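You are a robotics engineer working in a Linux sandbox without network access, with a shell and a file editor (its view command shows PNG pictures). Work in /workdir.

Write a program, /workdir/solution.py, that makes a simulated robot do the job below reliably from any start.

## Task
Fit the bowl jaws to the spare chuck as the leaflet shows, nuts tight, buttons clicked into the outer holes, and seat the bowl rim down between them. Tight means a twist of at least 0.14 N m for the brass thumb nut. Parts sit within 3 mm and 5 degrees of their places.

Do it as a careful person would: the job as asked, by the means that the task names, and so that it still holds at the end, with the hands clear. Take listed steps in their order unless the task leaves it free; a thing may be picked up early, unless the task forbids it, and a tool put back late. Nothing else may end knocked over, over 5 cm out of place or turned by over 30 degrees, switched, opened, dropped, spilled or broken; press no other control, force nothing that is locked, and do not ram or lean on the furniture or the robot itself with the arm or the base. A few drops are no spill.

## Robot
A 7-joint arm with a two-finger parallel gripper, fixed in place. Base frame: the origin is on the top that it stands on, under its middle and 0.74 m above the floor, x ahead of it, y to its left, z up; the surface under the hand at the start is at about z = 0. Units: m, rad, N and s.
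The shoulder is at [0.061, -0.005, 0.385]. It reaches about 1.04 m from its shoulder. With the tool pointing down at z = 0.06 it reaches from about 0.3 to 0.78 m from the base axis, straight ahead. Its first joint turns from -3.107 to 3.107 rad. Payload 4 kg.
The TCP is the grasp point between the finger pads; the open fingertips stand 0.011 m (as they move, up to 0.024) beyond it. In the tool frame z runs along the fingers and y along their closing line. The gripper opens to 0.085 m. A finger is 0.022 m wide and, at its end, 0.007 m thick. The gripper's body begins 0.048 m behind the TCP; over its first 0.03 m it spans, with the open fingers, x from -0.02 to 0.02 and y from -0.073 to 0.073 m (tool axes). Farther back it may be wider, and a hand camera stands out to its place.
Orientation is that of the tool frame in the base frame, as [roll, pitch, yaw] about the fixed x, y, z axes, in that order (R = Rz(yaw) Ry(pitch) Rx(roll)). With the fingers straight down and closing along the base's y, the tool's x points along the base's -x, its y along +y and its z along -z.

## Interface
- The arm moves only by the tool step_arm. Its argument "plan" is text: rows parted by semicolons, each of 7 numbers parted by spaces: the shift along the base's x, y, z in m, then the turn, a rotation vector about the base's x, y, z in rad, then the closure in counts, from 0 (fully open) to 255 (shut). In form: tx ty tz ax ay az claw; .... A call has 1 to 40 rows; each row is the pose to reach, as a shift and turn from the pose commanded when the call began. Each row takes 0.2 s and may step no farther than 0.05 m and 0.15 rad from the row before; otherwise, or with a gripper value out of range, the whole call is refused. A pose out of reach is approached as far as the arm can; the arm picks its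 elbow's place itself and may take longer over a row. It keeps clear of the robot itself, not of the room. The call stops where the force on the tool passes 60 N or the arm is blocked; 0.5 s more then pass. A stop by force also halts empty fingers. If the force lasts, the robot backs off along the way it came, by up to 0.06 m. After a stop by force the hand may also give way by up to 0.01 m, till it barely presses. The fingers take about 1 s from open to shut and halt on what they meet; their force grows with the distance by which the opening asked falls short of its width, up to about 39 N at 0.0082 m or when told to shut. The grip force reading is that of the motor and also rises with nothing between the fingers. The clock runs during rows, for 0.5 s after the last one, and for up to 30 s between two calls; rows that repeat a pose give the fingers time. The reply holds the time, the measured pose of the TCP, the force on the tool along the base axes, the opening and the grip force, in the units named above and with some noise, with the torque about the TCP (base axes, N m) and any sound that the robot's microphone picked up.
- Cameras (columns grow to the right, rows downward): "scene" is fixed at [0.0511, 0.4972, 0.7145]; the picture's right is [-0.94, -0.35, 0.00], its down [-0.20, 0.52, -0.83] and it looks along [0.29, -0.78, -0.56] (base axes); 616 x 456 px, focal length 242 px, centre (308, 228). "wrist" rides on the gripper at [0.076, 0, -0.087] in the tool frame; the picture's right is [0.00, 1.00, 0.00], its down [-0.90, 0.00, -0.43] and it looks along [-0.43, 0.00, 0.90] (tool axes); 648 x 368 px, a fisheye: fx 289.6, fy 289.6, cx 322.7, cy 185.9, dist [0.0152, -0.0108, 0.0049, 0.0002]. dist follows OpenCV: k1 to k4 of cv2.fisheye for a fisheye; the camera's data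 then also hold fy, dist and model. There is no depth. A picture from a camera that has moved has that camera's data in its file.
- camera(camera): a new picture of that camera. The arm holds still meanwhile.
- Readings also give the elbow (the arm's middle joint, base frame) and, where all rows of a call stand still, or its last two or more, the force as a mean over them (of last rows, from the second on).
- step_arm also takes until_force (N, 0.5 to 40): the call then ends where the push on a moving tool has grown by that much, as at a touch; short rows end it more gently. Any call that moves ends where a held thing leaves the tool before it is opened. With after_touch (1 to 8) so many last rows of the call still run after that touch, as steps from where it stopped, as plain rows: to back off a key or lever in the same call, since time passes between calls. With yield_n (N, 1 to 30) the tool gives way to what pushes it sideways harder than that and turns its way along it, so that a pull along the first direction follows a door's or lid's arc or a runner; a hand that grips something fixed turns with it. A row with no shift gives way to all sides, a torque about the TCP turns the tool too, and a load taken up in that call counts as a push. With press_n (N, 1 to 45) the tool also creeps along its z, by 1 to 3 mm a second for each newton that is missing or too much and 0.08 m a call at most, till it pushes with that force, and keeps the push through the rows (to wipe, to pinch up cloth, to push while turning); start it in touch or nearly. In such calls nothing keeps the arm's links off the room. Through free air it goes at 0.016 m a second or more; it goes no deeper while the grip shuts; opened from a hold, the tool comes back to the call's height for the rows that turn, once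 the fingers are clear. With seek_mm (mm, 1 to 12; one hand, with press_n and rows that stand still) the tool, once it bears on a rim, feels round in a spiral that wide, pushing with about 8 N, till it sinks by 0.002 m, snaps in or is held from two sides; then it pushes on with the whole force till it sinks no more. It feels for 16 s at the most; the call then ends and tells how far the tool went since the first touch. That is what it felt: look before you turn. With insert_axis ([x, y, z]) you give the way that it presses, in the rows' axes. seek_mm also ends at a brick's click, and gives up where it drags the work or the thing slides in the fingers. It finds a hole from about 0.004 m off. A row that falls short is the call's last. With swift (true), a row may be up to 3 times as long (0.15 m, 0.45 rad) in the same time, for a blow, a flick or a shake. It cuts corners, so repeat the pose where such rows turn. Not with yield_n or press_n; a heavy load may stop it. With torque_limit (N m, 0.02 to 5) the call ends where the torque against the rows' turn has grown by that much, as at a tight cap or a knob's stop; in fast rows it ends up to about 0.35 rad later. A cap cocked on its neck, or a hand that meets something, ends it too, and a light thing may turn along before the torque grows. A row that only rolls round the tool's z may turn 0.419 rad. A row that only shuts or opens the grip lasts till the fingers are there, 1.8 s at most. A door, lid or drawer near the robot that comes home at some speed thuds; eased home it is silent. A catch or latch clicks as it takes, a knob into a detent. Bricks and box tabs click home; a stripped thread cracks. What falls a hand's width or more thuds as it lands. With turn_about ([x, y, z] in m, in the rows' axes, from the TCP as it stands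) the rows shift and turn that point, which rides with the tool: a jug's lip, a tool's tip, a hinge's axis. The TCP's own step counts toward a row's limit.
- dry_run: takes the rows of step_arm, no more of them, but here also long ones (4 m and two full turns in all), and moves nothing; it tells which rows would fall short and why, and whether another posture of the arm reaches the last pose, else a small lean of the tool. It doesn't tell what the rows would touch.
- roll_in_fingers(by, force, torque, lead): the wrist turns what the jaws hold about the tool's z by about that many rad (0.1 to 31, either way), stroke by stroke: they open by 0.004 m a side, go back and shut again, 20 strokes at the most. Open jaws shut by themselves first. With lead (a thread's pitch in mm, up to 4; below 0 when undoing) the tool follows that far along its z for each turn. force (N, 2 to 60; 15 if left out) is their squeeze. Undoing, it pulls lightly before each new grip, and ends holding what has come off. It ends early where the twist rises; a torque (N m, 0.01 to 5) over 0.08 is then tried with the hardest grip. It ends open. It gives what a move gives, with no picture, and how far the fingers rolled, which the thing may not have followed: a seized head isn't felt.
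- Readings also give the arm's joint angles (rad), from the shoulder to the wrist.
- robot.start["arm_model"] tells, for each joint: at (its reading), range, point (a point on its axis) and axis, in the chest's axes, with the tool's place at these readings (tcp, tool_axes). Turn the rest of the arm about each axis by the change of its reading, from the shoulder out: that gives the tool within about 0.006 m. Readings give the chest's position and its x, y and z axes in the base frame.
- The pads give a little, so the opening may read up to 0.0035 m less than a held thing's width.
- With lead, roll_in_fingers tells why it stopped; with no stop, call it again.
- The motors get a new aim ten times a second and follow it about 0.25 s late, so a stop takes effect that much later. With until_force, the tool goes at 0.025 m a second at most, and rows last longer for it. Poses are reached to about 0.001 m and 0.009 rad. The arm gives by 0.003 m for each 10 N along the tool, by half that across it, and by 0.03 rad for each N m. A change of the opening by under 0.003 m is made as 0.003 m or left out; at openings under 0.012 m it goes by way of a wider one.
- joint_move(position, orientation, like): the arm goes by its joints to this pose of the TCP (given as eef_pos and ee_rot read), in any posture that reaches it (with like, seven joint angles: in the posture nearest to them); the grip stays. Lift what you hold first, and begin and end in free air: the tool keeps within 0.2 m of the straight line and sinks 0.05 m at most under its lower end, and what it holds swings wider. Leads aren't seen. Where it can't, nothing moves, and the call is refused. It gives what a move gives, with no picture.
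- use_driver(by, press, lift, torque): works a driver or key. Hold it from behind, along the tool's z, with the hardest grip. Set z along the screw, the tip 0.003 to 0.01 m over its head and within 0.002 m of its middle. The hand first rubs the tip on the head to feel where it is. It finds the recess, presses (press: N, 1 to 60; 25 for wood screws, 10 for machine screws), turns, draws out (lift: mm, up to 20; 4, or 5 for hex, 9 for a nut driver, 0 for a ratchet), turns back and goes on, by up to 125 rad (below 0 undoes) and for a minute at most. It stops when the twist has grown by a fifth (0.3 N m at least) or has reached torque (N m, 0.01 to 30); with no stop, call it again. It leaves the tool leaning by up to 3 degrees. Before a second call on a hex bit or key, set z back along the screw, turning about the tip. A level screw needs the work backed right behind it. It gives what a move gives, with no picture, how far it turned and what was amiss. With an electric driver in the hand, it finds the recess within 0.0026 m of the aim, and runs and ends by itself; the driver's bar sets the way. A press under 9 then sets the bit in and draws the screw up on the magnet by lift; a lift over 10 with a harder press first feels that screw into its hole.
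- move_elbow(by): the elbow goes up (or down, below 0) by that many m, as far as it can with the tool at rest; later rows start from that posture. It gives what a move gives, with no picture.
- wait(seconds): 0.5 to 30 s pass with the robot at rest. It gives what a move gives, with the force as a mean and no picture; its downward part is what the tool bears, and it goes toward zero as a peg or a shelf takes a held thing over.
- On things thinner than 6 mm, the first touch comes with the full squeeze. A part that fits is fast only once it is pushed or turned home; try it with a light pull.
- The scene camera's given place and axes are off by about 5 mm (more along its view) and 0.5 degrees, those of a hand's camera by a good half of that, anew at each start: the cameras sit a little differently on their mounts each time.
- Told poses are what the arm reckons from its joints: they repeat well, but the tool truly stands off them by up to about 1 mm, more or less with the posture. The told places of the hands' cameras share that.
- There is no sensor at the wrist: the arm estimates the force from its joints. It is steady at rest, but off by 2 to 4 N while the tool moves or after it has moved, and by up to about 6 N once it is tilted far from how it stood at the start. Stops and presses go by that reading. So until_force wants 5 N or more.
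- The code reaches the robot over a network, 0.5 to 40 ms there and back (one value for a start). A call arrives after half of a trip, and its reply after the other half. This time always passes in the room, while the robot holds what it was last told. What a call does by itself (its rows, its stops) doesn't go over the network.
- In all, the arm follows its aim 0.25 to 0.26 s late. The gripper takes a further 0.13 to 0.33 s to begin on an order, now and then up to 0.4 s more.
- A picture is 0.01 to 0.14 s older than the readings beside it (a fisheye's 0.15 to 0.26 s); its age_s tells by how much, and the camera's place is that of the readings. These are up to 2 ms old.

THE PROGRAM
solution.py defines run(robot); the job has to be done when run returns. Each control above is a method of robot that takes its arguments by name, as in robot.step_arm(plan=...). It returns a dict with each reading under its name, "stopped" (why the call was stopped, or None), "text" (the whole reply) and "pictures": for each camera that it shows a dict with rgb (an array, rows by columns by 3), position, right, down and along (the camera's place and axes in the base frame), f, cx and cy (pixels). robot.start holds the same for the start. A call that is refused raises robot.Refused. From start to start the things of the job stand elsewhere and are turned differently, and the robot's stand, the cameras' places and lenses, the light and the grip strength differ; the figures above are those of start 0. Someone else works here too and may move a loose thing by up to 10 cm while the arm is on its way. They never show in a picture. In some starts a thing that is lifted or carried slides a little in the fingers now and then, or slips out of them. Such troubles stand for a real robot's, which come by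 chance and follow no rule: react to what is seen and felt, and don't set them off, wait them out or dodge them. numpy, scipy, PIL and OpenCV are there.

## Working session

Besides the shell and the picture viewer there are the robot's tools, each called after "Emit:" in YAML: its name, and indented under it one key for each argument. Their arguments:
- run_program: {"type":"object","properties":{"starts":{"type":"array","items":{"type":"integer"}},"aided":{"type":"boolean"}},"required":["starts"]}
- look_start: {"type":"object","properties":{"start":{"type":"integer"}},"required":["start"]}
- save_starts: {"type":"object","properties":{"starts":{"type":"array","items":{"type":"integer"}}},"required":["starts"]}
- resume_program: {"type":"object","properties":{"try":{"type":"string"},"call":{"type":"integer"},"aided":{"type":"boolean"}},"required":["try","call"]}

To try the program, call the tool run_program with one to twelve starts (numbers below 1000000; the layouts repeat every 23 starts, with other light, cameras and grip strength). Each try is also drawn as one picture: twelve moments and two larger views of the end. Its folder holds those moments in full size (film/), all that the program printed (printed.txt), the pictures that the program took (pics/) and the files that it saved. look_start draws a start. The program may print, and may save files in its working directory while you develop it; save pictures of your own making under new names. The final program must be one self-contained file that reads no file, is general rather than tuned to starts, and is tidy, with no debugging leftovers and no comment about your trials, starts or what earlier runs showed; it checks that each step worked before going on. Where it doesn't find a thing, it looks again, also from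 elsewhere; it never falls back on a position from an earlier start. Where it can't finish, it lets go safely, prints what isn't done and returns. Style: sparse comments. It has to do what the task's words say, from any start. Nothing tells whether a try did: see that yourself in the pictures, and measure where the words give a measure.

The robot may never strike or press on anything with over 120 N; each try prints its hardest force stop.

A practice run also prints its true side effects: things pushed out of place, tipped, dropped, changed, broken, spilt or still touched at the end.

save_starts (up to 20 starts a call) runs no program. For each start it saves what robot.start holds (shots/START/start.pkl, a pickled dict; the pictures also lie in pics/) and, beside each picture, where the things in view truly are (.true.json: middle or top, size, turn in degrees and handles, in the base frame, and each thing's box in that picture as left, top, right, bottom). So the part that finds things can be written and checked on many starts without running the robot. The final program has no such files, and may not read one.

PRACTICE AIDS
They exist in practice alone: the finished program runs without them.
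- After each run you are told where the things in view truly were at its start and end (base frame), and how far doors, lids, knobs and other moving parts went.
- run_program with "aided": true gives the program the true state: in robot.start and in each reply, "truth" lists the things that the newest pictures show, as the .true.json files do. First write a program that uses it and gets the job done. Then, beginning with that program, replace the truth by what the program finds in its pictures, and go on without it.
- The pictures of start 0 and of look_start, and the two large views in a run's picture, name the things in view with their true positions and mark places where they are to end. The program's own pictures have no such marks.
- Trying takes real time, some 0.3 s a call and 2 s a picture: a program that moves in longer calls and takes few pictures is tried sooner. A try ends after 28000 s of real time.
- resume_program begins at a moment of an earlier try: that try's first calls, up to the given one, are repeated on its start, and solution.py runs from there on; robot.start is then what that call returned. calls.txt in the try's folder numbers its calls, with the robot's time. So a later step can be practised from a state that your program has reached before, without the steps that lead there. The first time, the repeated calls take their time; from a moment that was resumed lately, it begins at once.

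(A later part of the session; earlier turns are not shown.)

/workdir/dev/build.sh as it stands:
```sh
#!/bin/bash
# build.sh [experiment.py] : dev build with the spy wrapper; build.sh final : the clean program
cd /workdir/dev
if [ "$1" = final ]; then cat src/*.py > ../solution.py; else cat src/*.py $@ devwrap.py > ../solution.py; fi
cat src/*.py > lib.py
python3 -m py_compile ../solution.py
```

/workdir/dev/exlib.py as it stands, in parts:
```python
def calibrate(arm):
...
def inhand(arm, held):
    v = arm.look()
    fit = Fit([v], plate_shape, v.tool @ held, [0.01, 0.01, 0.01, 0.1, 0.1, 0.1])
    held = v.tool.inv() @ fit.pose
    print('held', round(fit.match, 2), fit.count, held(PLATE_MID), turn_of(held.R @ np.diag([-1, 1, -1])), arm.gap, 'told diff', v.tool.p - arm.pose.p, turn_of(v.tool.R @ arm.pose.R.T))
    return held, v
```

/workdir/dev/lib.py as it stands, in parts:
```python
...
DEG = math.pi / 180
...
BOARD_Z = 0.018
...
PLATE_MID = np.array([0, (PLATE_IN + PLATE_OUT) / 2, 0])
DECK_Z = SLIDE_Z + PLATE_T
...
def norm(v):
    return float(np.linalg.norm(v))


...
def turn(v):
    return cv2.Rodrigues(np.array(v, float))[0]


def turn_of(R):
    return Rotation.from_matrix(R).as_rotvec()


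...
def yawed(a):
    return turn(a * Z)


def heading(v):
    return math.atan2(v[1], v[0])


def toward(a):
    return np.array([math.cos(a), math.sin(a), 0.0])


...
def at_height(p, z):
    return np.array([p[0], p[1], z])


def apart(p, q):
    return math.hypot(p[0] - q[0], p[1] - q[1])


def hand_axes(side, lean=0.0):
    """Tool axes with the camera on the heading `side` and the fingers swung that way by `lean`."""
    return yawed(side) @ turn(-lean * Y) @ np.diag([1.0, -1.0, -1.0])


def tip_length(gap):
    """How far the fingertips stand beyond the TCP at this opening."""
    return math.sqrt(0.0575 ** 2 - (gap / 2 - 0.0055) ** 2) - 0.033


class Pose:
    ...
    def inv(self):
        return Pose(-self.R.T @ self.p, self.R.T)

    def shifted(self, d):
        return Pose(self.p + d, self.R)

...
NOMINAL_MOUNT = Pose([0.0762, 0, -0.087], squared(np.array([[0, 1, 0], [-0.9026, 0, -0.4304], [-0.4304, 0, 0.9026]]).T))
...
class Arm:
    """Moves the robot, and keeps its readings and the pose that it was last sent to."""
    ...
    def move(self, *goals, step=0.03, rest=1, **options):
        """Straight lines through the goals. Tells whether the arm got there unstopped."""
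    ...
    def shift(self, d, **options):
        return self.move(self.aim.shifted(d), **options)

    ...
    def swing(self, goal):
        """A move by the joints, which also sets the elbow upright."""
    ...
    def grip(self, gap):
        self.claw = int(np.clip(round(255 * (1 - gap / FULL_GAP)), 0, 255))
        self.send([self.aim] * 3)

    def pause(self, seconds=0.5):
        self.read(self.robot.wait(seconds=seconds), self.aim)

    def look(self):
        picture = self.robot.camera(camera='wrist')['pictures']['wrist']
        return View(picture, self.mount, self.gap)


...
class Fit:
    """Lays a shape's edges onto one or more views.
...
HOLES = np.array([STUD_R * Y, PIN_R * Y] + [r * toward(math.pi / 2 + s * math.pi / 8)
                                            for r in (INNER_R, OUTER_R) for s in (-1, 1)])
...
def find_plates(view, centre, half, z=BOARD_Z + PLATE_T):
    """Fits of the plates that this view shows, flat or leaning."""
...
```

```bash
cd /workdir/dev; cat src/c_view.py src/d_shapes.py src/e_find.py
```

```text
class View:
    """A wrist picture, placed by the tool's pose and the camera's true mount."""

    def __init__(self, picture, mount, gap):
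        self.rgb = np.ascontiguousarray(picture['rgb'][..., :3], np.uint8)
        self.light = ((self.rgb / 255.0) ** 2.2).astype(np.float32)
        self.f = picture['f']
        self.centre = np.array([picture['cx'], picture['cy']])
        self.k = picture['dist']
        self.size = np.array(self.rgb.shape[1::-1])
        told = Pose(picture['position'], squared(np.array([picture[k] for k in ('right', 'down', 'along')]).T))
        self.tool, self.gap = told @ NOMINAL_MOUNT.inv(), gap
        self.eye = self.tool @ mount
        self.clear = self.unhidden()

    def unhidden(self):
        """The pixels that show the room: neither the fingers nor the lens's rim."""
        hidden = np.zeros(self.rgb.shape[:2], np.uint8)
        h, t = self.gap / 2, tip_length(self.gap)
        pad = [(h, t), (h + 0.008, t), (h + 0.014, t - 0.02), (h + 0.014, t - 0.04), (h, t - 0.04)]
        links = [(h + 0.004, t - 0.04), (h + 0.03, t - 0.037), (max(h + 0.036, 0.055), t - 0.06),
                 (0.07, -0.085), (0.004, -0.085), (0.004, -0.07)]
        for side in (-1, 1):
            for width, outline in ((0.0115, pad), (0.02, links)):
                corners = [[x, side * y, z] for x in (-width, 0, width) for y, z in outline]
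                cv2.fillConvexPoly(hidden, cv2.convexHull(self.project(self.tool(corners)).round().astype(np.int32)), 1)
        hidden = cv2.dilate(hidden, np.ones((5, 5), np.uint8))
        v, u = np.indices(hidden.shape)
        clear = (hidden == 0) & (np.hypot(u - self.centre[0], v - self.centre[1]) < 1.08 * self.f)
        clear[:3] = clear[-22:] = clear[:, :3] = clear[:, -3:] = False
        return clear

    def stretch(self, angle):
        a = angle * angle
        return 1 + a * (self.k[0] + a * (self.k[1] + a * (self.k[2] + a * self.k[3])))

    def project(self, points):
        q = (np.asarray(points, float) - self.eye.p) @ self.eye.R
        r = np.maximum(np.hypot(q[..., 0], q[..., 1]), 1e-12)
        angle = np.minimum(np.arctan2(r, q[..., 2]), 1.6)
        return self.centre + q[..., :2] * (self.f * angle * self.stretch(angle) / r)[..., None]

    def rays(self, uv):
        xy = (np.asarray(uv, float) - self.centre) / self.f
        r = np.maximum(np.linalg.norm(xy, axis=-1, keepdims=True), 1e-12)
        angle = r
        for _ in range(5):
            angle = r / self.stretch(angle)
        return np.concatenate([xy * np.sin(angle) / r, np.cos(angle)], -1) @ self.eye.R.T

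    def on_level(self, uv, z):
        d = self.rays(uv)
        return self.eye.p + d * ((z - self.eye.p[2]) / np.minimum(d[..., 2:], -1e-3))

    def sees(self, uv):
        at = np.clip(np.round(uv).astype(int), 0, self.size - 1)
        return self.clear[at[..., 1], at[..., 0]]

    def sample(self, image, uv):
        uv = uv.astype(np.float32)
        return cv2.remap(image, uv[..., 0], uv[..., 1], cv2.INTER_LINEAR, borderMode=cv2.BORDER_REPLICATE)

    def edges(self, points, outward, along, polarity, reach):
        """The picture's edge next to each model point: its place, normal and strength.

        Polarity is 1 where the outside is lighter, -1 where it is darker, 0 where only the colour tells."""
        uv = self.project(points)
        tangent = unit(self.project(points + 1e-4 * along) - uv)
        normal = tangent[:, ::-1] * [-1, 1]
        normal *= np.where(np.sum((self.project(points + 1e-4 * outward) - uv) * normal, 1) < 0, -1, 1)[:, None]
        s = np.arange(-reach - 3, reach + 3.01, 0.25)
        across = uv[:, None] + normal[:, None] * s[:, None]
        profile = sum(self.sample(self.light, across + k * tangent[:, None]) for k in (-0.8, 0, 0.8)) / 3
        slope = gaussian_filter1d(profile, 2.5, axis=1, order=1, mode='nearest') * 4
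        level = gaussian_filter1d(profile.mean(2), 8, axis=1, mode='nearest')
        change = np.where(polarity[:, None] == 0, np.linalg.norm(slope, axis=2) / 1.7, polarity[:, None] * slope.mean(2))
        strength = change / np.sqrt(level + 0.01) * 115
        peak = (change >= np.roll(change, 1, 1)) & (change > np.roll(change, -1, 1)) & (np.abs(s) <= reach)
        score = np.where(peak, strength * np.exp(-0.5 * (s / reach) ** 2), 0)
        row, i = np.arange(len(uv)), np.clip(score.argmax(1), 1, len(s) - 2)
        a, b, c = change[row, i - 1], change[row, i], change[row, i + 1]
        offset = s[i] + 0.25 * np.clip(0.5 * (a - c) / np.minimum(a - 2 * b + c, -1e-9), -1, 1)
        weight = np.where(score[row, i] > 2.0, np.minimum(strength[row, i] / 12, 1), 0)
        return offset, normal, weight, self.sees(uv) & self.sees(uv + normal * offset[:, None])


class Plan:
    """A view redrawn as seen from straight above, true to scale at one height."""

    def __init__(self, view, centre, half, cell, z):
        self.cell, self.n = cell, int(2 * half / cell)
        self.corner = at_height(centre, z) - [half, half, 0]
        uv = view.project(self.place(np.stack(np.indices((self.n, self.n))[::-1], -1)))
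        self.seen = view.sees(uv)
        self.log = np.log(view.sample(view.light, uv) + 0.004)
        self.shade = self.log.mean(2)

    def place(self, ij):
        ij = np.asarray(ij, float)
        return self.corner + np.concatenate([ij, 0 * ij[..., :1]], -1) * self.cell

    def peaks(self, score, floor, spacing, most):
        """Places and cells of the best local maxima."""
        k = 2 * int(spacing / self.cell) + 1
        j, i = np.nonzero((score >= cv2.dilate(score, np.ones((k, k), np.uint8))) & (score > floor))
        return [(self.place([i[n], j[n]]), (j[n], i[n])) for n in np.argsort(-score[j, i])[:most]]

    def stencil(self, half, angle):
        """The x and y of a square of cells in a frame turned by this angle."""
        g = np.arange(-int(half / self.cell), int(half / self.cell) + 1) * self.cell
        x, y = np.meshgrid(g, g)
        return x * math.cos(angle) + y * math.sin(angle), y * math.cos(angle) - x * math.sin(angle)

    def mean(self, image, region):
        """The image's mean over the seen part of a sliding region, and the share seen."""
        kernel = (region / region.sum()).astype(np.float32)
        share = cv2.filter2D(self.seen.astype(np.float32), -1, kernel, borderType=cv2.BORDER_CONSTANT)
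        total = cv2.filter2D((image * self.seen).astype(np.float32), -1, kernel, borderType=cv2.BORDER_CONSTANT)
        return total / np.maximum(share, 0.02), share


def ring(centre, radius, n, polarity, arc=(0, 2 * math.pi)):
    """Model points of a level circle: place, outward normal, tangent and polarity in each row."""
    a = arc[0] + (np.arange(n) + 0.5) / n * (arc[1] - arc[0])
    out = np.stack([np.cos(a), np.sin(a), 0 * a], 1)
    return np.c_[centre + radius * out, out, cross(Z, out), np.full(n, polarity)]


def stroke(a, b, n, polarity, outward=None):
    """Model points of a straight edge; by default its outside is on the right."""
    a, b = np.array(a, float), np.array(b, float)
    along = unit(b - a)
    outward = cross(along, Z) if outward is None else outward
    places = a + 1.5 * MM * along + np.linspace(0, 1, n)[:, None] * (b - a - 3 * MM * along)
    return np.c_[places, np.tile(np.r_[outward, along, polarity], (n, 1))]


def facing(rows, eye):
    return np.sum((eye - rows[:, :3]) * rows[:, 3:6], 1) > 0


def outline(rows, eye, height):
    """The silhouette of a prism whose top edge is given."""
    rows = rows.copy()
    rows[facing(rows, eye), 2] -= height
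    return rows


class Fit:
    """Lays a shape's edges onto one or more views.

    `loose` gives the spread allowed to the shape's shift and turn in the frame `axes` (0 holds it).
    With `mount` the camera's place on the hand is fitted too."""

    def __init__(self, views, shape, pose, loose, reaches=(6, 4, 2.5, 1.5, 1.5), axes=None, mount=None, hide=None):
        self.pose, self.mount = pose, mount
        axes = np.eye(3) if axes is None else axes
        spread = np.r_[loose, [0.006] * 3 + [0.008] * 3 if mount else [0] * 6]
        free = spread > 0
        total = np.zeros(free.sum())
        for reach in reaches:
            found = [self.observe(view, shape, reach, axes, hide) for view in views]
            J, offset, weight = (np.concatenate(x) for x in zip(*found))
            J, prior = J[:, free], (0.5 / spread[free]) ** 2
            step = np.zeros(free.sum())
            for scale in reach * np.array([1, 0.7, 0.5, 0.35, 0.25, 0.25, 0.25]):
                w = weight / (1 + ((J @ step - offset) / max(scale, 0.35)) ** 2) ** 2
                step = np.linalg.solve(J.T @ (J * w[:, None]) + np.diag(prior), J.T @ (w * offset) - prior * total)
            total += step
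            full = np.zeros(12)
            full[free] = step
            self.pose = Pose(self.pose.p + axes @ full[:3], turn(axes @ full[3:6]) @ self.pose.R)
            if mount:
                self.mount = self.mount @ Pose(full[6:9], turn(full[9:]))
                for view in views:
                    view.eye = view.tool @ self.mount
        self.count = len(offset)
        self.match = float(np.sum((np.abs(J @ step - offset) < 0.7) & (weight > 0))) / max(self.count, 1)

    def observe(self, view, shape, reach, axes, hide):
        rows = shape(self.pose.inv()(view.eye.p))
        points, R = self.pose(rows[:, :3]), self.pose.R
        offset, normal, weight, seen = view.edges(points, rows[:, 3:6] @ R.T, rows[:, 6:9] @ R.T, rows[:, 9], reach)
        if hide:
            seen &= ~hide(view, points)
        uv = view.project(points)
        slope = np.stack([np.sum((view.project(points + 1e-5 * e) - uv) * normal, 1) / 1e-5 for e in np.eye(3)], 1)
        J = np.c_[slope @ axes, cross(points - self.pose.p, slope) @ axes,
                  -slope @ view.eye.R, -cross(points - view.eye.p, slope) @ view.eye.R]
        return J[seen], offset[seen], weight[seen]

    def holds(self, match, count):
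        return self.match >= match and self.count >= count


HOLES = np.array([STUD_R * Y, PIN_R * Y] + [r * toward(math.pi / 2 + s * math.pi / 8)
                                            for r in (INNER_R, OUTER_R) for s in (-1, 1)])
PLATE_CORNERS = np.array([[-0.0533, 0.0552, 0], [-0.0163, PLATE_IN, 0], [0.0163, PLATE_IN, 0], [0.0533, 0.0552, 0]])
PLATE_EDGE = np.vstack([stroke(a, b, n, 0) for a, b, n in zip(PLATE_CORNERS, PLATE_CORNERS[1:], (24, 16, 24))]
                       + [ring(0, PLATE_OUT, 50, 0, (48 * DEG, 132 * DEG))])
PLATE_HOLES = np.vstack([ring(hole, HOLE_R, 20, 1) for hole in HOLES])
SLIDE_CORNERS = np.array([[-0.011, 0.018, SLIDE_Z], [0.011, 0.018, SLIDE_Z], [0.011, 0.058, SLIDE_Z],
                          [-0.011, 0.058, SLIDE_Z]])
SLIDE_EDGES = [np.vstack([stroke(c[i], c[(i + 1) % 4], (12, 24)[i % 2], 1) for i in range(4)])
               for c in (SLIDE_CORNERS @ yawed(k * math.pi / 2).T for k in range(4))]


def plate_shape(eye):
    return np.vstack([PLATE_HOLES, PLATE_EDGE[~facing(PLATE_EDGE, eye)]])


def chuck_shape(eye, slides=range(4)):
    parts = [outline(SLIDE_EDGES[k], eye, SLIDE_Z - FACE_Z) for k in slides]
    return np.vstack([ring(FACE_Z * Z, 0.0119, 40, 1)] + parts)


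LEVEL = [0.008, 0.008, 0, 0, 0, 0.15]
FREE = [0.008, 0.008, 0.008, 0.15, 0.15, 0.15]


def below(view):
    """The middle of what a view shows of the table."""
    return view.on_level(view.centre - [0, 30], 0.0)


def find_chuck(view):
    """The bare chuck, by its cross of dark slides."""
    plan = Plan(view, below(view), 0.55, 2.5 * MM, SLIDE_Z)
    best, best_angle = np.zeros_like(plan.shade), np.zeros_like(plan.shade)
    for angle in np.arange(0, 90, 7.5) * DEG:
        x, y = plan.stencil(0.06, angle)
        r, across = np.hypot(x, y), np.minimum(np.abs(x), np.abs(y))
        slides = ((across < 0.01) & (r > 0.019) & (r < 0.056)) | (r < 0.01)
        face = (across > 0.014) & (r < 0.043)
        (dark, share), (pale, _) = plan.mean(plan.shade, slides), plan.mean(plan.shade, face)
        scatter = sum(plan.mean(plan.shade ** 2, region)[0] for region in (slides, face)) - dark ** 2 - pale ** 2
        score = (pale - dark) / np.sqrt(np.abs(scatter) + 0.1) * (share > 0.75)
        best_angle[score > best] = angle
        best = np.maximum(best, score)
    for place, cell in plan.peaks(best, 0.6, 0.04, 5):
        fit = Fit([view], chuck_shape, Pose(at_height(place, 0), yawed(best_angle[cell])), [0.008] * 3 + [0, 0, 0.15],
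                  (4, 3, 2, 1.5, 1.5))
        if fit.holds(0.65, 180) and abs(fit.pose.p[2]) < 0.025:
            ray = unit(fit.pose(SLIDE_Z * Z) - view.eye.p)
            return Pose(fit.pose.p - ray * fit.pose.p[2] / ray[2], fit.pose.R)
    return None


def dark_spots(view, centre, half, z):
    plan = Plan(view, centre, half, 0.8 * MM, z)
    shade = np.where(plan.seen, plan.shade, -6).astype(np.float32)
    shade = cv2.GaussianBlur(shade, (0, 0), 1.0)
    depth = cv2.morphologyEx(shade, cv2.MORPH_BLACKHAT, cv2.getStructuringElement(cv2.MORPH_ELLIPSE, (17, 17)))
    depth = np.minimum(depth, 1.5)
    score = cv2.GaussianBlur(depth, (0, 0), 2.5) - cv2.GaussianBlur(depth, (0, 0), 5)
    spots = [place for place, cell in plan.peaks(score * plan.seen, 0.07, 3 * MM, 250)]
    return np.array(spots).reshape(-1, 3)


def hole_patterns(spots):
    """Sets of spots that lie as a plate's holes do, in any oblique view. The best come first."""
    xy, found = spots[:, :2], []
    weights = np.c_[HOLES[:, :2], np.ones(6)] @ np.linalg.inv(np.c_[HOLES[[0, 4, 5], :2], np.ones(3)])
    unskew = np.linalg.inv(HOLES[4:, :2] - HOLES[0, :2])
    for i, stud in enumerate(xy):
        near = np.nonzero(np.linalg.norm(xy - stud, axis=1) < 0.056)[0]
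        if len(near) < 5:
            continue
        pairs = np.array([p for p in itertools.permutations(near, 2) if i not in p])
        trios = np.concatenate([np.tile(stud, (len(pairs), 1, 1)), xy[pairs]], 1)
        skew = unskew @ (trios[:, 1:] - stud)
        scale = np.linalg.svd(skew, compute_uv=False)
        sane = (np.linalg.det(skew) > 0) & (scale[:, 1] > 0.4) & (scale[:, 0] > 0.75) & (scale[:, 0] < 1.5)
        gaps = np.linalg.norm((weights @ trios[sane])[:, :, None] - xy[near], axis=3)
        for gap in gaps:
            hit = gap.min(1) < 2.6 * MM
            if hit.sum() >= 5:
                found.append((np.minimum(gap.min(1), 4 * MM).sum(), near[gap.argmin(1)], hit))
    return [(index, hit) for _, index, hit in sorted(found, key=lambda f: f[0])]


def plate_poses(view, places, hit):
    """The poses of a plate whose holes are seen toward these places."""
    rays = unit(places[hit] - view.eye.p)
    ahead = unit(rays.mean(0))
    frame = Pose(view.eye.p, np.array([unit(cross(Y, ahead)), cross(ahead, unit(cross(Y, ahead))), ahead]).T)
    local = rays @ frame.R
    _, turns, shifts, _ = cv2.solvePnPGeneric(HOLES[hit], local[:, :2] / local[:, 2:], np.eye(3), None,
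                                              flags=cv2.SOLVEPNP_IPPE)
    return [frame @ Pose(t.ravel(), turn(r)) for r, t in zip(turns, shifts) if np.all(np.isfinite(r))]


def laid_flat(view, plate, z):
    middle = view.on_level(view.project(plate(PLATE_MID)), z)
    tips = view.on_level(view.project(plate(PLATE_CORNERS[[0, 3]])), z)
    R = yawed(heading(tips[1] - tips[0]))
    return Pose(middle - R @ PLATE_MID, R)


def find_plates(view, centre, half, z=BOARD_Z + PLATE_T):
    """Fits of the plates that this view shows, flat or leaning."""
    spots = dark_spots(view, centre, half, z)
    fits, used = [], set()
    for index, hit in hole_patterns(spots)[:40]:
        if used & set(index[hit]):
            continue
        poses = plate_poses(view, spots[index], hit)
        tries = [Fit([view], plate_shape, p, [0.01, 0.01, 0.01, 0.2, 0.2, 0.2], (3, 3, 2, 1.5, 1.5))
                 for p in poses if p.R[2, 2] > 0.5 and -0.02 < p(PLATE_MID)[2] < z + 0.05]
        fit = max(tries, key=lambda f: f.match, default=None)
        if fit and fit.holds(0.7, 130):
            fits.append(fit)
            used |= set(index[hit])
    return fits
```

```bash
cd /workdir/dev; cat exlib.py ex4.py tools.py; cat ../showtruth.py; python3 ../showtruth.py 0
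```

```text
def calibrate(arm):
    arm.swing(Pose(arm.kin.shoulder * [1, 1, 0] + 0.42 * toward(-0.26) + 0.34 * Z, hand_axes(-0.26, 0.44))); arm.pause()
    chuck = find_chuck(arm.look())
    az = arm.kin.azimuth(chuck.p)
    views = []
    for side, h, off, lat in ((0, 0.22, 0.03, 0), (-2.3, 0.135, 0.04, 0.0), (-0.8, 0.14, 0.03, 0.07), (0.8, 0.14, 0.04, -0.07), (2.3, 0.135, 0.03, 0)):
        goal = Pose(at_height(chuck.p, h) - off * toward(az + side) + lat * toward(az + side + math.pi / 2), hand_axes(az + side))
        arm.swing(goal); arm.pause()
        views.append(arm.look())
    fit = Fit(views, chuck_shape, chuck, [0.01, 0.01, 0, 0, 0, 0.1], (10, 8, 6, 4, 2.5, 1.5, 1.5), mount=arm.mount)
    arm.mount, chuck = fit.mount, fit.pose
    print('cal', fit.match, fit.count, fit.mount.p, turn_of(NOMINAL_MOUNT.R.T @ fit.mount.R), chuck.p, heading(chuck.R[:, 0]))
    return chuck


def inhand(arm, held):
    v = arm.look()
    fit = Fit([v], plate_shape, v.tool @ held, [0.01, 0.01, 0.01, 0.1, 0.1, 0.1])
    held = v.tool.inv() @ fit.pose
    print('held', round(fit.match, 2), fit.count, held(PLATE_MID), turn_of(held.R @ np.diag([-1, 1, -1])), arm.gap, 'told diff', v.tool.p - arm.pose.p, turn_of(v.tool.R @ arm.pose.R.T))
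    return held, v


def run(robot):
    arm = Arm(robot)
    chuck = calibrate(arm)
    seats = [chuck @ Pose(DECK_Z * Z, yawed(k * math.pi / 2)) for k in range(4)]
    for guess in ([0.584, -0.26, 0.028], [0.623, -0.167, 0.028]):
        side = -45 * DEG
        arm.shift(0.04 * Z)
        arm.swing(Pose(np.array(guess) + 0.15 * Z, hand_axes(side)))
        for h in (0.08, 0.04, 0.04):
            arm.move(Pose(np.array(guess) + h * Z - 0.01 * toward(side), hand_axes(side)), rest=2)
            v = arm.look()
            fit = min(find_plates(v, guess, 0.15), key=lambda f: apart(f.pose(PLATE_MID), guess))
            plate = fit.pose
            guess = plate(PLATE_MID)
            print('plate', fit.match, fit.count, plate(PLATE_MID), turn_of(plate.R))
            side = heading(plate.R[:, 0]) - math.pi
        grasp = Pose(at_height(plate(PLATE_MID), BOARD_Z + 0.0015 + tip_length(0.0585)), hand_axes(side))
        arm.grip(0.072)
        arm.move(grasp.shifted(0.02 * Z), grasp, step=0.01)
        held = arm.pose.inv() @ plate
        print('expected', held(PLATE_MID))
        arm.grip(0)
        held, v = inhand(arm, held)
        arm.shift(0.03 * Z, step=0.01, rest=2)
        held, v = inhand(arm, held)
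        arm.move(Pose(at_height(arm.aim.p, 0.17), arm.aim.R))
        seat = min(seats, key=lambda s: norm(turn_of((s @ held.inv()).R @ arm.pose.R.T)))
        seats.remove(seat)
        goal = seat @ held.inv()
        arm.swing(goal.shifted(0.06 * Z))
        arm.move(goal.shifted(0.027 * Z), step=0.01, rest=2)
        held, v = inhand(arm, held)
        goal = seat @ held.inv()
        print('miss', v.tool.p - goal.p, turn_of(v.tool.R @ goal.R.T))
        arm.shift(at_height(goal.p - v.tool.p, 0), rest=2)
        held, v = inhand(arm, held)
        goal = seat @ held.inv()
        print('miss', v.tool.p - goal.p, turn_of(v.tool.R @ goal.R.T))
        arm.shift(-0.031 * Z, step=0.002, until_force=6, rest=0)
        print('down', arm.pose.p - goal.p, arm.stopped, arm.force)
        held, v = inhand(arm, held)
        if arm.pose.p[2] - goal.p[2] > 0.002:
            return
        arm.grip(0.068)
        arm.shift(0.04 * Z, step=0.01, rest=2)
        fit = Fit([arm.look()], plate_shape, seat, [0.01, 0.01, 0.01, 0.1, 0.1, 0.1])
        d = seat.inv() @ fit.pose
        print('seated', fit.match, fit.count, d.p, turn_of(d.R), seat(HOLES))
        arm.grip(0.085)
import sys,pickle,glob,json
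sys.path.insert(0,'/workdir/dev')
from base import *
from PIL import Image
def load(f):
    o=pickle.load(open(f,'rb')); c=Cam(o['pictures']['wrist']); c.o=o; return c
def rect(c,ctr,z,half,res,yaw=0):
    n=int(2*half/res); g=(np.arange(n)-n/2+.5)*res
    X,Y=np.meshgrid(g,-g)
    P=np.stack([X,Y,0*X],-1)@rz(yaw).T+[ctr[0],ctr[1],z]
    uv=c.project(P).astype(np.float32)
    return cv2.remap(c.rgb,uv[...,0],uv[...,1],cv2.INTER_CUBIC)
def grid(im,half,res,step=0.01):
    im=im.copy(); n=im.shape[0]
    for k in range(-int(half/step),int(half/step)+1):
        i=int(round(n/2-.5+k*step/res))
        if 0<=i<n:
            col=np.array([255,0,0]) if k==0 else np.array([0,255,255])
            im[i,:]=im[i,:]*.6+col*.4; im[:,i]=im[:,i]*.6+col*.4
    return im
def tile(ims,cols):
    h=max(i.shape[0] for i in ims); w=max(i.shape[1] for i in ims)
    W=np.zeros((h*((len(ims)+cols-1)//cols),w*cols,3),np.uint8)
    for k,i in enumerate(ims):
        if i.ndim==2: i=np.dstack([i]*3)
        W[(k//cols)*h:(k//cols)*h+i.shape[0],(k%cols)*w:(k%cols)*w+i.shape[1]]=i
    return W
def save(im,f='/tmp/p.png'): Image.fromarray(im).save(f)
import importlib, lib as L
def view(f, mount=None):
    o=pickle.load(open(f,'rb'))
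    if 'pic' in o:
        m=mount or (L.Pose(*o['mount']) if o.get('mount') else L.NOMINAL_MOUNT)
        v=L.View(o['pic'],m,o['state']['finger_gap']); v.o=o
    else:
        st=o.get('state',o); v=L.View(o['pictures']['wrist'],mount or L.NOMINAL_MOUNT,st['finger_gap']); v.o=o
    return v
def draw(v,items,s=1,im=None):
    im=cv2.resize(v.rgb,None,fx=s,fy=s,interpolation=cv2.INTER_CUBIC) if im is None else im
    for shape,pose in items:
        rows=shape(pose.inv()(v.eye.p)); uv=v.project(pose(rows[:,:3]))
        for p,k in zip(uv,v.sees(uv)):
            q=np.round((p+.5)*s-.5).astype(int)
            if 0<=q[0]<im.shape[1] and 0<=q[1]<im.shape[0]: im[q[1],q[0]]=(255,0,0) if k else (0,0,255)
    return im
np.set_printoptions(precision=4, suppress=True, linewidth=200)
import json,sys,pickle
for s in sys.argv[1:]:
    seen={}
    for c in ('scene','wrist'):
        for t in json.load(open(f'shots/{s}/pics/000_{c}.true.json'))['things']:
            seen[(t['name'],tuple(t['centre']))]=t
    d=pickle.load(open(f'shots/{s}/start.pkl','rb'))
    print('== start',s,d['eef_pos'],d['chest position'],d['pictures']['scene']['position'],d['pictures']['scene']['f'],d['pictures']['wrist']['f'],d['pictures']['wrist']['rgb'].shape, d['pictures']['wrist']['position']-d['eef_pos'])
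    for k in sorted(seen):
        t=seen[k]
        print('  ',t['name'],t['centre'],t['size'],t['yaw'],t['tilt'],t['foot_top_z'],{a:b for a,b in t.items() if a not in('name','centre','size','yaw','tilt','foot_top_z','box')} or '')Traceback (most recent call last):
  File "/workdir/dev/../showtruth.py", line 5, in <module>
    for t in json.load(open(f'shots/{s}/pics/000_{c}.true.json'))['things']:
                       ~~~~^^^^^^^^^^^^^^^^^^^^^^^^^^^^^^^^^^^^^
FileNotFoundError: [Errno 2] No such file or directory: 'shots/0/pics/000_scene.true.json'
```

```bash
cd /workdir; python3 showtruth.py 0 5 6; ls runs/009_start0 runs/009_start0/* | head -60; cat runs/009_start0/printed.txt
```

```text
== start 0 [0.5364, -0.1115, 0.2758] [0.0, 0.0, 0.3847] [0.0511 0.4972 0.7145] 241.7 289.6 (368, 648, 3) [-0.0758  0.0003  0.0872]
   brass thumb nut [0.696, -0.117, 0.025] [0.021, 0.021, 0.014] 135.0 0 [0.018, 0.032] 
   brass thumb nut [0.739, -0.159, 0.025] [0.021, 0.021, 0.014] 135.0 0 [0.018, 0.032] 
   brass thumb nut [0.781, -0.218, 0.025] [0.021, 0.021, 0.014] -97.0 0 [0.018, 0.032] 
   brass thumb nut [0.824, -0.244, 0.025] [0.021, 0.021, 0.014] 135.0 0 [0.018, 0.032] 
   jaw plate [0.584, -0.26, 0.023] [0.107, 0.059, 0.01] 135.0 0 [0.018, 0.028] 
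   jaw plate [0.623, -0.167, 0.023] [0.107, 0.059, 0.01] 126.0 0 [0.018, 0.028] 
   jaw plate [0.725, -0.415, 0.021] [0.107, 0.059, 0.01] 12.0 29 [-0.011, 0.052] 
   jaw plate [0.751, -0.285, 0.023] [0.107, 0.059, 0.01] 135.0 0 [0.018, 0.028] 
   rubber button [0.357, 0.204, 0.022] [0.016, 0.016, 0.025] 131.0 0 [0.009, 0.034] 
   rubber button [0.385, 0.096, 0.022] [0.016, 0.016, 0.025] 131.0 0 [0.009, 0.034] 
   rubber button [0.389, 0.166, 0.022] [0.016, 0.016, 0.025] 131.0 0 [0.009, 0.034] 
   rubber button [0.417, 0.058, 0.022] [0.016, 0.016, 0.025] 131.0 0 [0.009, 0.034] 
   rubber button [0.422, 0.129, 0.022] [0.016, 0.016, 0.025] 131.0 0 [0.009, 0.034] 
   rubber button [0.455, 0.091, 0.022] [0.016, 0.016, 0.025] 131.0 0 [0.009, 0.034] 
   spare chuck [0.5, -0.064, 0.051] [0.14, 0.14, 0.102] 139.0 0 [0.0, 0.102] 
   turned bowl [0.285, 0.042, 0.046] [0.112, 0.112, 0.056] 131.0 0 [0.018, 0.074] 
== start 5 [0.5273, -0.1101, 0.2709] [-0.0, -0.0, 0.3846] [0.4005 0.4975 0.554 ] 293.1 289.6 (368, 648, 3) [-0.0764 -0.0005  0.0874]
   brass thumb nut [0.316, -0.286, 0.025] [0.021, 0.021, 0.014] -105.0 0 [0.018, 0.032] 
   brass thumb nut [0.373, -0.229, 0.025] [0.021, 0.021, 0.014] 38.0 0 [0.018, 0.032] 
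   brass thumb nut [0.42, -0.192, 0.025] [0.021, 0.021, 0.014] 38.0 0 [0.018, 0.032] 
   brass thumb nut [0.467, -0.155, 0.025] [0.021, 0.021, 0.014] 38.0 0 [0.018, 0.032] 
   jaw plate [0.18, -0.08, 0.02] [0.107, 0.059, 0.01] -104.0 29 [-0.012, 0.053] 
   jaw plate [0.23, -0.233, 0.02] [0.107, 0.059, 0.01] -140.0 17 [0.0, 0.041] 
   jaw plate [0.376, -0.025, 0.023] [0.107, 0.059, 0.01] -145.0 0 [0.018, 0.028] 
   jaw plate [0.409, -0.112, 0.023] [0.107, 0.059, 0.01] -160.0 0 [0.018, 0.028] 
   rubber button [0.633, 0.145, 0.022] [0.016, 0.016, 0.025] 37.0 0 [0.009, 0.034] 
   rubber button [0.663, 0.105, 0.022] [0.016, 0.016, 0.025] 37.0 0 [0.009, 0.034] 
   rubber button [0.673, 0.175, 0.022] [0.016, 0.016, 0.025] 37.0 0 [0.009, 0.034] 
   rubber button [0.703, 0.135, 0.022] [0.016, 0.016, 0.025] 37.0 0 [0.009, 0.034] 
   rubber button [0.743, 0.165, 0.022] [0.016, 0.016, 0.025] 37.0 0 [0.009, 0.034] 
   rubber button [0.783, 0.194, 0.022] [0.016, 0.016, 0.025] 37.0 0 [0.009, 0.034] 
   spare chuck [0.501, 0.074, 0.051] [0.14, 0.14, 0.102] -123.0 0 [0.0, 0.102] 
   turned bowl [0.628, 0.278, 0.046] [0.112, 0.112, 0.056] 37.0 0 [0.018, 0.074] 
== start 6 [0.0279, -0.4588, 0.3198] [-0.0001, 0.0, 0.3848] [ 0.3991 -0.6488  0.7132] 287.2 289.6 (368, 648, 3) [-0.0758 -0.0004  0.087 ]
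   brass thumb nut [0.399, -0.619, 0.025] [0.021, 0.021, 0.014] -91.0 0 [0.018, 0.032] 
   brass thumb nut [0.41, -0.705, 0.025] [0.021, 0.021, 0.014] 90.0 0 [0.018, 0.032] 
   brass thumb nut [0.41, -0.585, 0.025] [0.021, 0.021, 0.014] 90.0 0 [0.018, 0.032] 
   brass thumb nut [0.41, -0.525, 0.025] [0.021, 0.021, 0.014] 90.0 0 [0.018, 0.032] 
   jaw plate [0.221, -0.72, 0.023] [0.107, 0.059, 0.01] 122.0 0 [0.018, 0.028] 
   jaw plate [0.229, -0.547, 0.023] [0.107, 0.059, 0.01] 90.0 0 [0.018, 0.028] 
   jaw plate [0.329, -0.683, 0.023] [0.107, 0.059, 0.01] 90.0 0 [0.018, 0.028] 
   jaw plate [0.329, -0.547, 0.023] [0.107, 0.059, 0.01] 90.0 0 [0.018, 0.028] 
   rubber button [0.347, -0.205, 0.022] [0.016, 0.016, 0.025] 89.0 0 [0.009, 0.034] 
   rubber button [0.347, -0.155, 0.022] [0.016, 0.016, 0.025] 89.0 0 [0.009, 0.034] 
   rubber button [0.397, -0.206, 0.022] [0.016, 0.016, 0.025] 89.0 0 [0.009, 0.034] 
   rubber button [0.397, -0.156, 0.022] [0.016, 0.016, 0.025] 89.0 0 [0.009, 0.034] 
   rubber button [0.398, -0.106, 0.022] [0.016, 0.016, 0.025] 89.0 0 [0.009, 0.034] 
   rubber button [0.399, -0.056, 0.022] [0.016, 0.016, 0.025] 89.0 0 [0.009, 0.034] 
   spare chuck [0.294, -0.357, 0.051] [0.14, 0.14, 0.102] -45.0 0 [0.0, 0.102] 
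   turned bowl [0.238, -0.129, 0.046] [0.112, 0.112, 0.056] 89.0 0 [0.018, 0.074] 
runs/009_start0/calls.txt
runs/009_start0/film.png
runs/009_start0/log.txt
runs/009_start0/printed.txt
runs/009_start0/solution.py
runs/009_start0/v0003_wrist.pkl
runs/009_start0/v0006_wrist.pkl
runs/009_start0/v0009_wrist.pkl
runs/009_start0/v0012_wrist.pkl
runs/009_start0/v0015_wrist.pkl
runs/009_start0/v0018_wrist.pkl
runs/009_start0/v0022_wrist.pkl
runs/009_start0/v0024_wrist.pkl

runs/009_start0:
calls.txt
film
film.png
log.txt
pics
printed.txt
solution.py
v0003_wrist.pkl
v0006_wrist.pkl
v0009_wrist.pkl
v0012_wrist.pkl
v0015_wrist.pkl
v0018_wrist.pkl
v0022_wrist.pkl
v0024_wrist.pkl

runs/009_start0/film:
00_0s.png
01_8s.png
02_8s.png
03_20s.png
04_26s.png
05_26s.png
06_33s.png
07_33s.png
08_39s.png
09_49s.png
10_49s.png
11_53s.png

runs/009_start0/pics:
000_scene.json
000_scene.png
000_wrist.json
000_wrist.png
004_wrist.json
004_wrist.png
007_wrist.json
007_wrist.png
011_wrist.json
011_wrist.png
015_wrist.json
015_wrist.png
019_wrist.json
019_wrist.png
[18] cal 0.9164619164619164 1628 [ 0.0725 -0.0029 -0.0821] [ 0.0004  0.0002 -0.0008] [ 0.5004 -0.0633  0.    ] 0.8627633537820764
[22] plate 1.0 210 [ 0.5844 -0.2596  0.0281] [-0.0024 -0.0046  2.3557]
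Traceback (most recent call last):
  File "solution.py", line 712, in run
    _run(spy)
    ~~~~^^^^^
  File "solution.py", line 616, in run
    fit = min(find_plates(v, guess, 0.15), key=lambda f: apart(f.pose(PLATE_MID), guess))
ValueError: min() iterable argument is empty
```

View /workdir/start0/pics/000_scene.png

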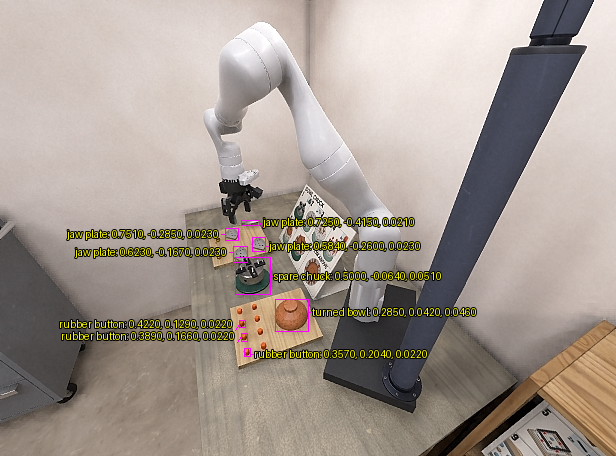

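View /workdir/start0/pics/000_wrist.png

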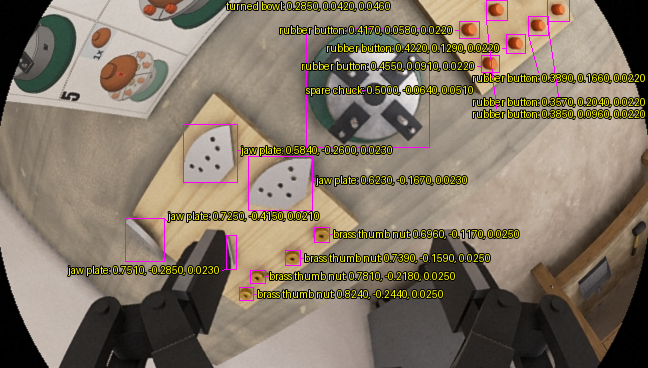

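```bash
cd /workdir/dev; cat > ex4.py <<'EOF'


def run(robot):
    arm = Arm(robot)
    chuck = calibrate(arm)
    seats = [chuck @ Pose(DECK_Z * Z, yawed(k * math.pi / 2)) for k in range(4)]
    for guess in ([0.584, -0.26, 0.028], [0.623, -0.167, 0.028]):
        side = -45 * DEG
        arm.shift(0.04 * Z)
        arm.swing(Pose(np.array(guess) + 0.15 * Z, hand_axes(side)))
        hs = [0.08, 0.04, 0.04]
        while hs:
            h = hs.pop(0)
            arm.move(Pose(np.array(guess) + h * Z - 0.01 * toward(side), hand_axes(side)), rest=2)
            v = arm.look()
            fit = min(find_plates(v, guess, 0.2), key=lambda f: apart(f.pose(PLATE_MID), guess), default=None)
            if fit is None or (h < 0.1 and apart(fit.pose(PLATE_MID), guess) > 0.02):
                print('lost')
                hs = [0.18, 0.08, 0.04, 0.04]
                continue
            plate = fit.pose
            guess = plate(PLATE_MID)
            print('plate', fit.match, fit.count, plate(PLATE_MID), turn_of(plate.R))
            side = heading(plate.R[:, 0]) - math.pi
        grasp = Pose(at_height(plate(PLATE_MID), BOARD_Z + 0.0015 + tip_length(0.0585)), hand_axes(side))
        arm.grip(0.072)
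        arm.move(grasp.shifted(0.02 * Z), grasp, step=0.01)
        held = arm.pose.inv() @ plate
        print('expected', held(PLATE_MID))
        arm.grip(0)
        held, v = inhand(arm, held)
        arm.shift(0.03 * Z, step=0.01, rest=2)
        held, v = inhand(arm, held)
        arm.move(Pose(at_height(arm.aim.p, 0.17), arm.aim.R))
        seat = min(seats, key=lambda s: norm(turn_of((s @ held.inv()).R @ arm.pose.R.T)))
        seats.remove(seat)
        goal = seat @ held.inv()
        arm.swing(goal.shifted(0.06 * Z))
        arm.move(goal.shifted(0.027 * Z), step=0.01, rest=2)
        held, v = inhand(arm, held)
        goal = seat @ held.inv()
        print('miss', v.tool.p - goal.p, turn_of(v.tool.R @ goal.R.T))
        arm.shift(at_height(goal.p - v.tool.p, 0), rest=2)
        held, v = inhand(arm, held)
        goal = seat @ held.inv()
        print('miss', v.tool.p - goal.p, turn_of(v.tool.R @ goal.R.T))
        arm.shift(-0.031 * Z, step=0.002, until_force=6, rest=0)
        print('down', arm.pose.p - goal.p, arm.stopped, arm.force)
        held, v = inhand(arm, held)
        if arm.pose.p[2] - goal.p[2] > 0.002:
            return
        arm.grip(0.068)
        arm.shift(0.04 * Z, step=0.01, rest=2)
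        fit = Fit([arm.look()], plate_shape, seat, [0.01, 0.01, 0.01, 0.1, 0.1, 0.1])
        d = seat.inv() @ fit.pose
        print('seated', fit.match, fit.count, d.p, turn_of(d.R), seat(HOLES))
        arm.grip(0.085)
EOF
./build.sh exlib.py ex4.py
```

```text
(no output)
```

Emit:
run_program:
  starts: [0]
  aided: true

```text
start 0: the program ran to its end; ended at 111 s after 70 calls; force stops 0; side effects: none; picture: runs/010_start0/film.png
truly, at the start (base frame, m): spare chuck middle [0.5, -0.064, 0.051], turned 139.0 degrees; jaw plate middle [0.751, -0.285, 0.023], turned 135.0 degrees; jaw plate middle [0.623, -0.167, 0.023], turned 126.0 degrees; jaw plate middle [0.725, -0.415, 0.021], turned 12.0 degrees; jaw plate middle [0.584, -0.26, 0.023], turned 135.0 degrees; turned bowl middle [0.285, 0.042, 0.046], turned 131.0 degrees; brass thumb nut middle [0.824, -0.244, 0.025], turned 135.0 degrees; rubber button middle [0.455, 0.091, 0.022], turned 131.0 degrees; rubber button middle [0.422, 0.129, 0.022], turned 131.0 degrees; brass thumb nut middle [0.781, -0.218, 0.025], turned -97.0 degrees; rubber button middle [0.389, 0.166, 0.022], turned 131.0 degrees; rubber button middle [0.357, 0.204, 0.022], turned 131.0 degrees; brass thumb nut middle [0.739, -0.159, 0.025], turned 135.0 degrees; rubber button middle [0.417, 0.058, 0.022], turned 131.0 degrees; rubber button middle [0.385, 0.096, 0.022], turned 131.0 degrees; brass thumb nut middle [0.696, -0.117, 0.025], turned 135.0 degrees
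truly, at the end (base frame, m): spare chuck middle [0.5, -0.064, 0.051], turned 139.0 degrees; jaw plate middle [0.751, -0.285, 0.023], turned 135.0 degrees; jaw plate middle [0.464, -0.033, 0.085], turned 50.0 degrees; jaw plate middle [0.47, -0.1, 0.085], turned 140.0 degrees; turned bowl middle [0.285, 0.042, 0.046], turned 131.0 degrees; brass thumb nut middle [0.824, -0.244, 0.025], turned 135.0 degrees; rubber button middle [0.455, 0.091, 0.022], turned 131.0 degrees; rubber button middle [0.422, 0.129, 0.022], turned 131.0 degrees; brass thumb nut middle [0.781, -0.218, 0.025], turned -97.0 degrees; rubber button middle [0.389, 0.166, 0.022], turned 131.0 degrees; rubber button middle [0.357, 0.204, 0.022], turned 131.0 degrees; brass thumb nut middle [0.739, -0.159, 0.025], turned 135.0 degrees; rubber button middle [0.417, 0.058, 0.022], turned 131.0 degrees; rubber button middle [0.385, 0.096, 0.022], turned 131.0 degrees; brass thumb nut middle [0.696, -0.117, 0.025], turned 135.0 degrees; rubber button middle [0.352, 0.134, 0.022], turned 131.0 degrees
07 0.0005] [ 0.0025 -0.0011  0.0016]
[36] held 0.96 176 [-0.      0.0001  0.0111] [-0.004  -0.0029  0.0021] 0.0589 told diff [0.0004 0.0006 0.0004] [ 0.0017 -0.0003  0.0008]
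[36] miss [0.0002 0.0008 0.0273] [0.003  0.005  0.0012]
[38] held 0.96 175 [0.     0.0001 0.0111] [-0.004  -0.0023  0.0021] 0.0589 told diff [0.0004 0.0009 0.0005] [ 0.0015 -0.0002  0.0006]
[38] miss [ 0.0007 -0.0002  0.0271] [0.0024 0.0047 0.001 ]
[39] down [ 0.     -0.0008 -0.0004] stopped in row 16: the force on the tool changed by as much as was asked; the commanded pose now lies on the row's line, as far along as the tool got [-0.3  1.  -1.1]
[40] held 0.93 175 [0.0001 0.0001 0.0109] [-0.0058 -0.0002  0.0015] 0.0589 told diff [0.0003 0.0005 0.0001] [ 0.0025 -0.0006  0.0009]
[43] seated 0.9414634146341463 205 [-0.0003 -0.0001  0.0001] [-0.0028 -0.0063  0.0002] [[ 0.4789 -0.0884  0.09  ]
 [ 0.4679 -0.1014  0.09  ]
 [ 0.454  -0.087   0.09  ]
 [ 0.4843 -0.1128  0.09  ]
 [ 0.4424 -0.0929  0.09  ]
 [ 0.4803 -0.1251  0.09  ]]
[48] plate 1.0 210 [ 0.6232 -0.1664  0.0279] [ 0.0032 -0.0048  2.1965]
[50] plate 1.0 210 [ 0.6235 -0.1667  0.0284] [ 0.0012 -0.0063  2.197 ]
[52] plate 1.0 210 [ 0.6233 -0.1667  0.028 ] [ 0.0015 -0.0046  2.1969]
[54] expected [-0.      0.      0.0109]
[56] held 1.0 175 [0.0002 0.0001 0.0111] [-0.0011  0.0005 -0.0004] 0.0589 told diff [0.0004 0.0003 0.0003] [ 0.0014  0.0005 -0.0008]
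[58] held 0.98 175 [0.0001 0.0001 0.0112] [-0.0001 -0.0006 -0.0001] 0.0589 told diff [0.0005 0.0006 0.0001] [0.0016 0.0009 0.0013]
[62] held 0.99 175 [0.     0.0002 0.0114] [-0.0033 -0.0018 -0.0006] 0.0589 told diff [0.0004 0.0005 0.0002] [ 0.0027 -0.0002  0.0001]
[62] miss [0.0001 0.0008 0.0268] [0.0057 0.0036 0.003 ]
[64] held 0.99 175 [0.     0.0002 0.0114] [-0.0033 -0.002  -0.0007] 0.0589 told diff [0.0003 0.0006 0.0003] [ 0.0027 -0.0004  0.0004]
[64] miss [-0.0003 -0.0004  0.0265] [0.0059 0.0032 0.0034]
[65] down [-0.0004 -0.0007 -0.0002] stopped in row 16: the force on the tool changed by as much as was asked; the commanded pose now lies on the row's line, as far along as the tool got [ 0.5 -0.6  0.5]
[66] held 0.98 175 [-0.      0.0002  0.0115] [-0.0038 -0.0046 -0.0004] 0.0589 told diff [0.0002 0.0006 0.0002] [ 0.0035 -0.0003  0.0005]
[69] seated 0.9707317073170731 205 [-0.0003  0.0003 -0.0002] [ 0.0025 -0.0013  0.0035] [[ 0.4752 -0.0419  0.09  ]
 [ 0.4623 -0.0309  0.09  ]
 [ 0.4767 -0.017   0.09  ]
 [ 0.4508 -0.0473  0.09  ]
 [ 0.4707 -0.0054  0.09  ]
 [ 0.4385 -0.0433  0.09  ]]
```

```bash
cd /workdir/dev; head -12 ../runs/010_start0/printed.txt; tail -3 ../runs/010_start0/calls.txt; cat > ex5.py <<'EOF'


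def run(robot):
    arm = Arm(robot)
    arm.mount = Pose([0.0725, -0.0029, -0.0821], NOMINAL_MOUNT.R @ turn([0.0004, 0.0002, -0.0008]))
    chuck = Pose([0.5004, -0.0633, 0], yawed(0.8627))
    arm.shift(0.05 * Z)
    for guess, side in (([0.696, -0.117, 0.032], -0.2), ([0.781, -0.218, 0.032], -0.3), ([0.422, 0.129, 0.034], 0.3), ([0.285, 0.042, 0.074], 0.2)):
        guess = np.array(guess)
        lean = 0.25 if guess[0] > 0.75 else 0.0
        arm.swing(Pose(guess + 0.15 * Z - 0.03 * toward(side), hand_axes(side, lean))); arm.pause()
        arm.look()
        for h in (0.07, 0.03):
            arm.move(Pose(guess + h * Z, hand_axes(side, lean)), rest=2)
            arm.look()
        arm.shift(0.12 * Z)
EOF
./build.sh exlib.py ex5.py
```

```text
[18] cal 0.9133906633906634 1628 [ 0.0724 -0.003  -0.0821] [-0.0003  0.0015 -0.0027] [ 0.5003 -0.0633  0.    ] 0.8652877229817293
[22] plate 1.0 210 [ 0.5845 -0.2595  0.028 ] [-0.0038 -0.0017  2.3571]
[24] plate 1.0 210 [ 0.5844 -0.2591  0.028 ] [ 0.0004 -0.0057  2.3575]
[26] plate 1.0 210 [ 0.5846 -0.2591  0.0281] [ 0.0014 -0.0041  2.3574]
[28] expected [ 0.0001 -0.0003  0.0104]
[30] held 1.0 176 [0.     0.0001 0.011 ] [-0.0023 -0.0006  0.0027] 0.0589 told diff [0.0005 0.0007 0.0003] [ 0.0027 -0.001  -0.0007]
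[32] held 0.99 175 [-0.0001  0.0001  0.0111] [-0.0035 -0.0034  0.0021] 0.0589 told diff [0.0004 0.0007 0.0005] [ 0.0025 -0.0011  0.0016]
[36] held 0.96 176 [-0.      0.0001  0.0111] [-0.004  -0.0029  0.0021] 0.0589 told diff [0.0004 0.0006 0.0004] [ 0.0017 -0.0003  0.0008]
[36] miss [0.0002 0.0008 0.0273] [0.003  0.005  0.0012]
[38] held 0.96 175 [0.     0.0001 0.0111] [-0.004  -0.0023  0.0021] 0.0589 told diff [0.0004 0.0009 0.0005] [ 0.0015 -0.0002  0.0006]
[38] miss [ 0.0007 -0.0002  0.0271] [0.0024 0.0047 0.001 ]
[39] down [ 0.     -0.0008 -0.0004] stopped in row 16: the force on the tool changed by as much as was asked; the commanded pose now lies on the row's line, as far along as the tool got [-0.3  1.  -1.1]
68 109.5 s step_arm
69 109.5 s camera
70 111.1 s step_arm
```

Emit:
resume_program:
  try: "010_start0"
  call: 70
  aided: true

```text
start 0: the program crashed; ended at 143 s after 25 calls; force stops 0; side effects: none; picture: runs/011_start0/film.png
truly, at the start (base frame, m): spare chuck middle [0.5, -0.064, 0.051], turned 139.0 degrees; jaw plate middle [0.751, -0.285, 0.023], turned 135.0 degrees; jaw plate middle [0.623, -0.167, 0.023], turned 126.0 degrees; jaw plate middle [0.725, -0.415, 0.021], turned 12.0 degrees; jaw plate middle [0.584, -0.26, 0.023], turned 135.0 degrees; turned bowl middle [0.285, 0.042, 0.046], turned 131.0 degrees; brass thumb nut middle [0.824, -0.244, 0.025], turned 135.0 degrees; rubber button middle [0.455, 0.091, 0.022], turned 131.0 degrees; rubber button middle [0.422, 0.129, 0.022], turned 131.0 degrees; brass thumb nut middle [0.781, -0.218, 0.025], turned -97.0 degrees; rubber button middle [0.389, 0.166, 0.022], turned 131.0 degrees; rubber button middle [0.357, 0.204, 0.022], turned 131.0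 degrees; brass thumb nut middle [0.739, -0.159, 0.025], turned 135.0 degrees; rubber button middle [0.417, 0.058, 0.022], turned 131.0 degrees; rubber button middle [0.385, 0.096, 0.022], turned 131.0 degrees; brass thumb nut middle [0.696, -0.117, 0.025], turned 135.0 degrees
truly, at the end (base frame, m): spare chuck middle [0.5, -0.064, 0.051], turned 139.0 degrees; jaw plate middle [0.751, -0.285, 0.023], turned 135.0 degrees; jaw plate middle [0.464, -0.033, 0.085], turned 50.0 degrees; jaw plate middle [0.725, -0.415, 0.021], turned 12.0 degrees; jaw plate middle [0.47, -0.1, 0.085], turned 140.0 degrees; turned bowl middle [0.285, 0.042, 0.046], turned 131.0 degrees; rubber button middle [0.455, 0.091, 0.022], turned 131.0 degrees; rubber button middle [0.422, 0.129, 0.022], turned 131.0 degrees; rubber button middle [0.389, 0.166, 0.022], turned 131.0 degrees; rubber button middle [0.357, 0.204, 0.022], turned 131.0 degrees; rubber button middle [0.417, 0.058, 0.022], turned 131.0 degrees; rubber button middle [0.385, 0.096, 0.022], turned 131.0 degrees; brass thumb nut middle [0.696, -0.117, 0.025], turned 135.0 degrees; rubber button middle [0.352, 0.134, 0.022], turned 131.0 degrees; rubber button middle [0.319, 0.171, 0.022], turned 131.0 degrees; button board middle [0.33, 0.082, 0.009], turned 131.0 degrees
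Traceback (most recent call last):
  File "solution.py", line 677, in run
    _run(spy)
    ~~~~^^^^^
  File "solution.py", line 613, in run
    arm.swing(Pose(guess + 0.15 * Z - 0.03 * toward(side), hand_axes(side, lean))); arm.pause()
    ~~~~~~~~~^^^^^^^^^^^^^^^^^^^^^^^^^^^^^^^^^^^^^^^^^^^^^^^^^^^^^^^^^^^^^^^^^^^^^
  File "solution.py", line 247, in swing
    raise Failed('a pose is out of reach')
<run_path>.Failed: a pose is out of reach
```

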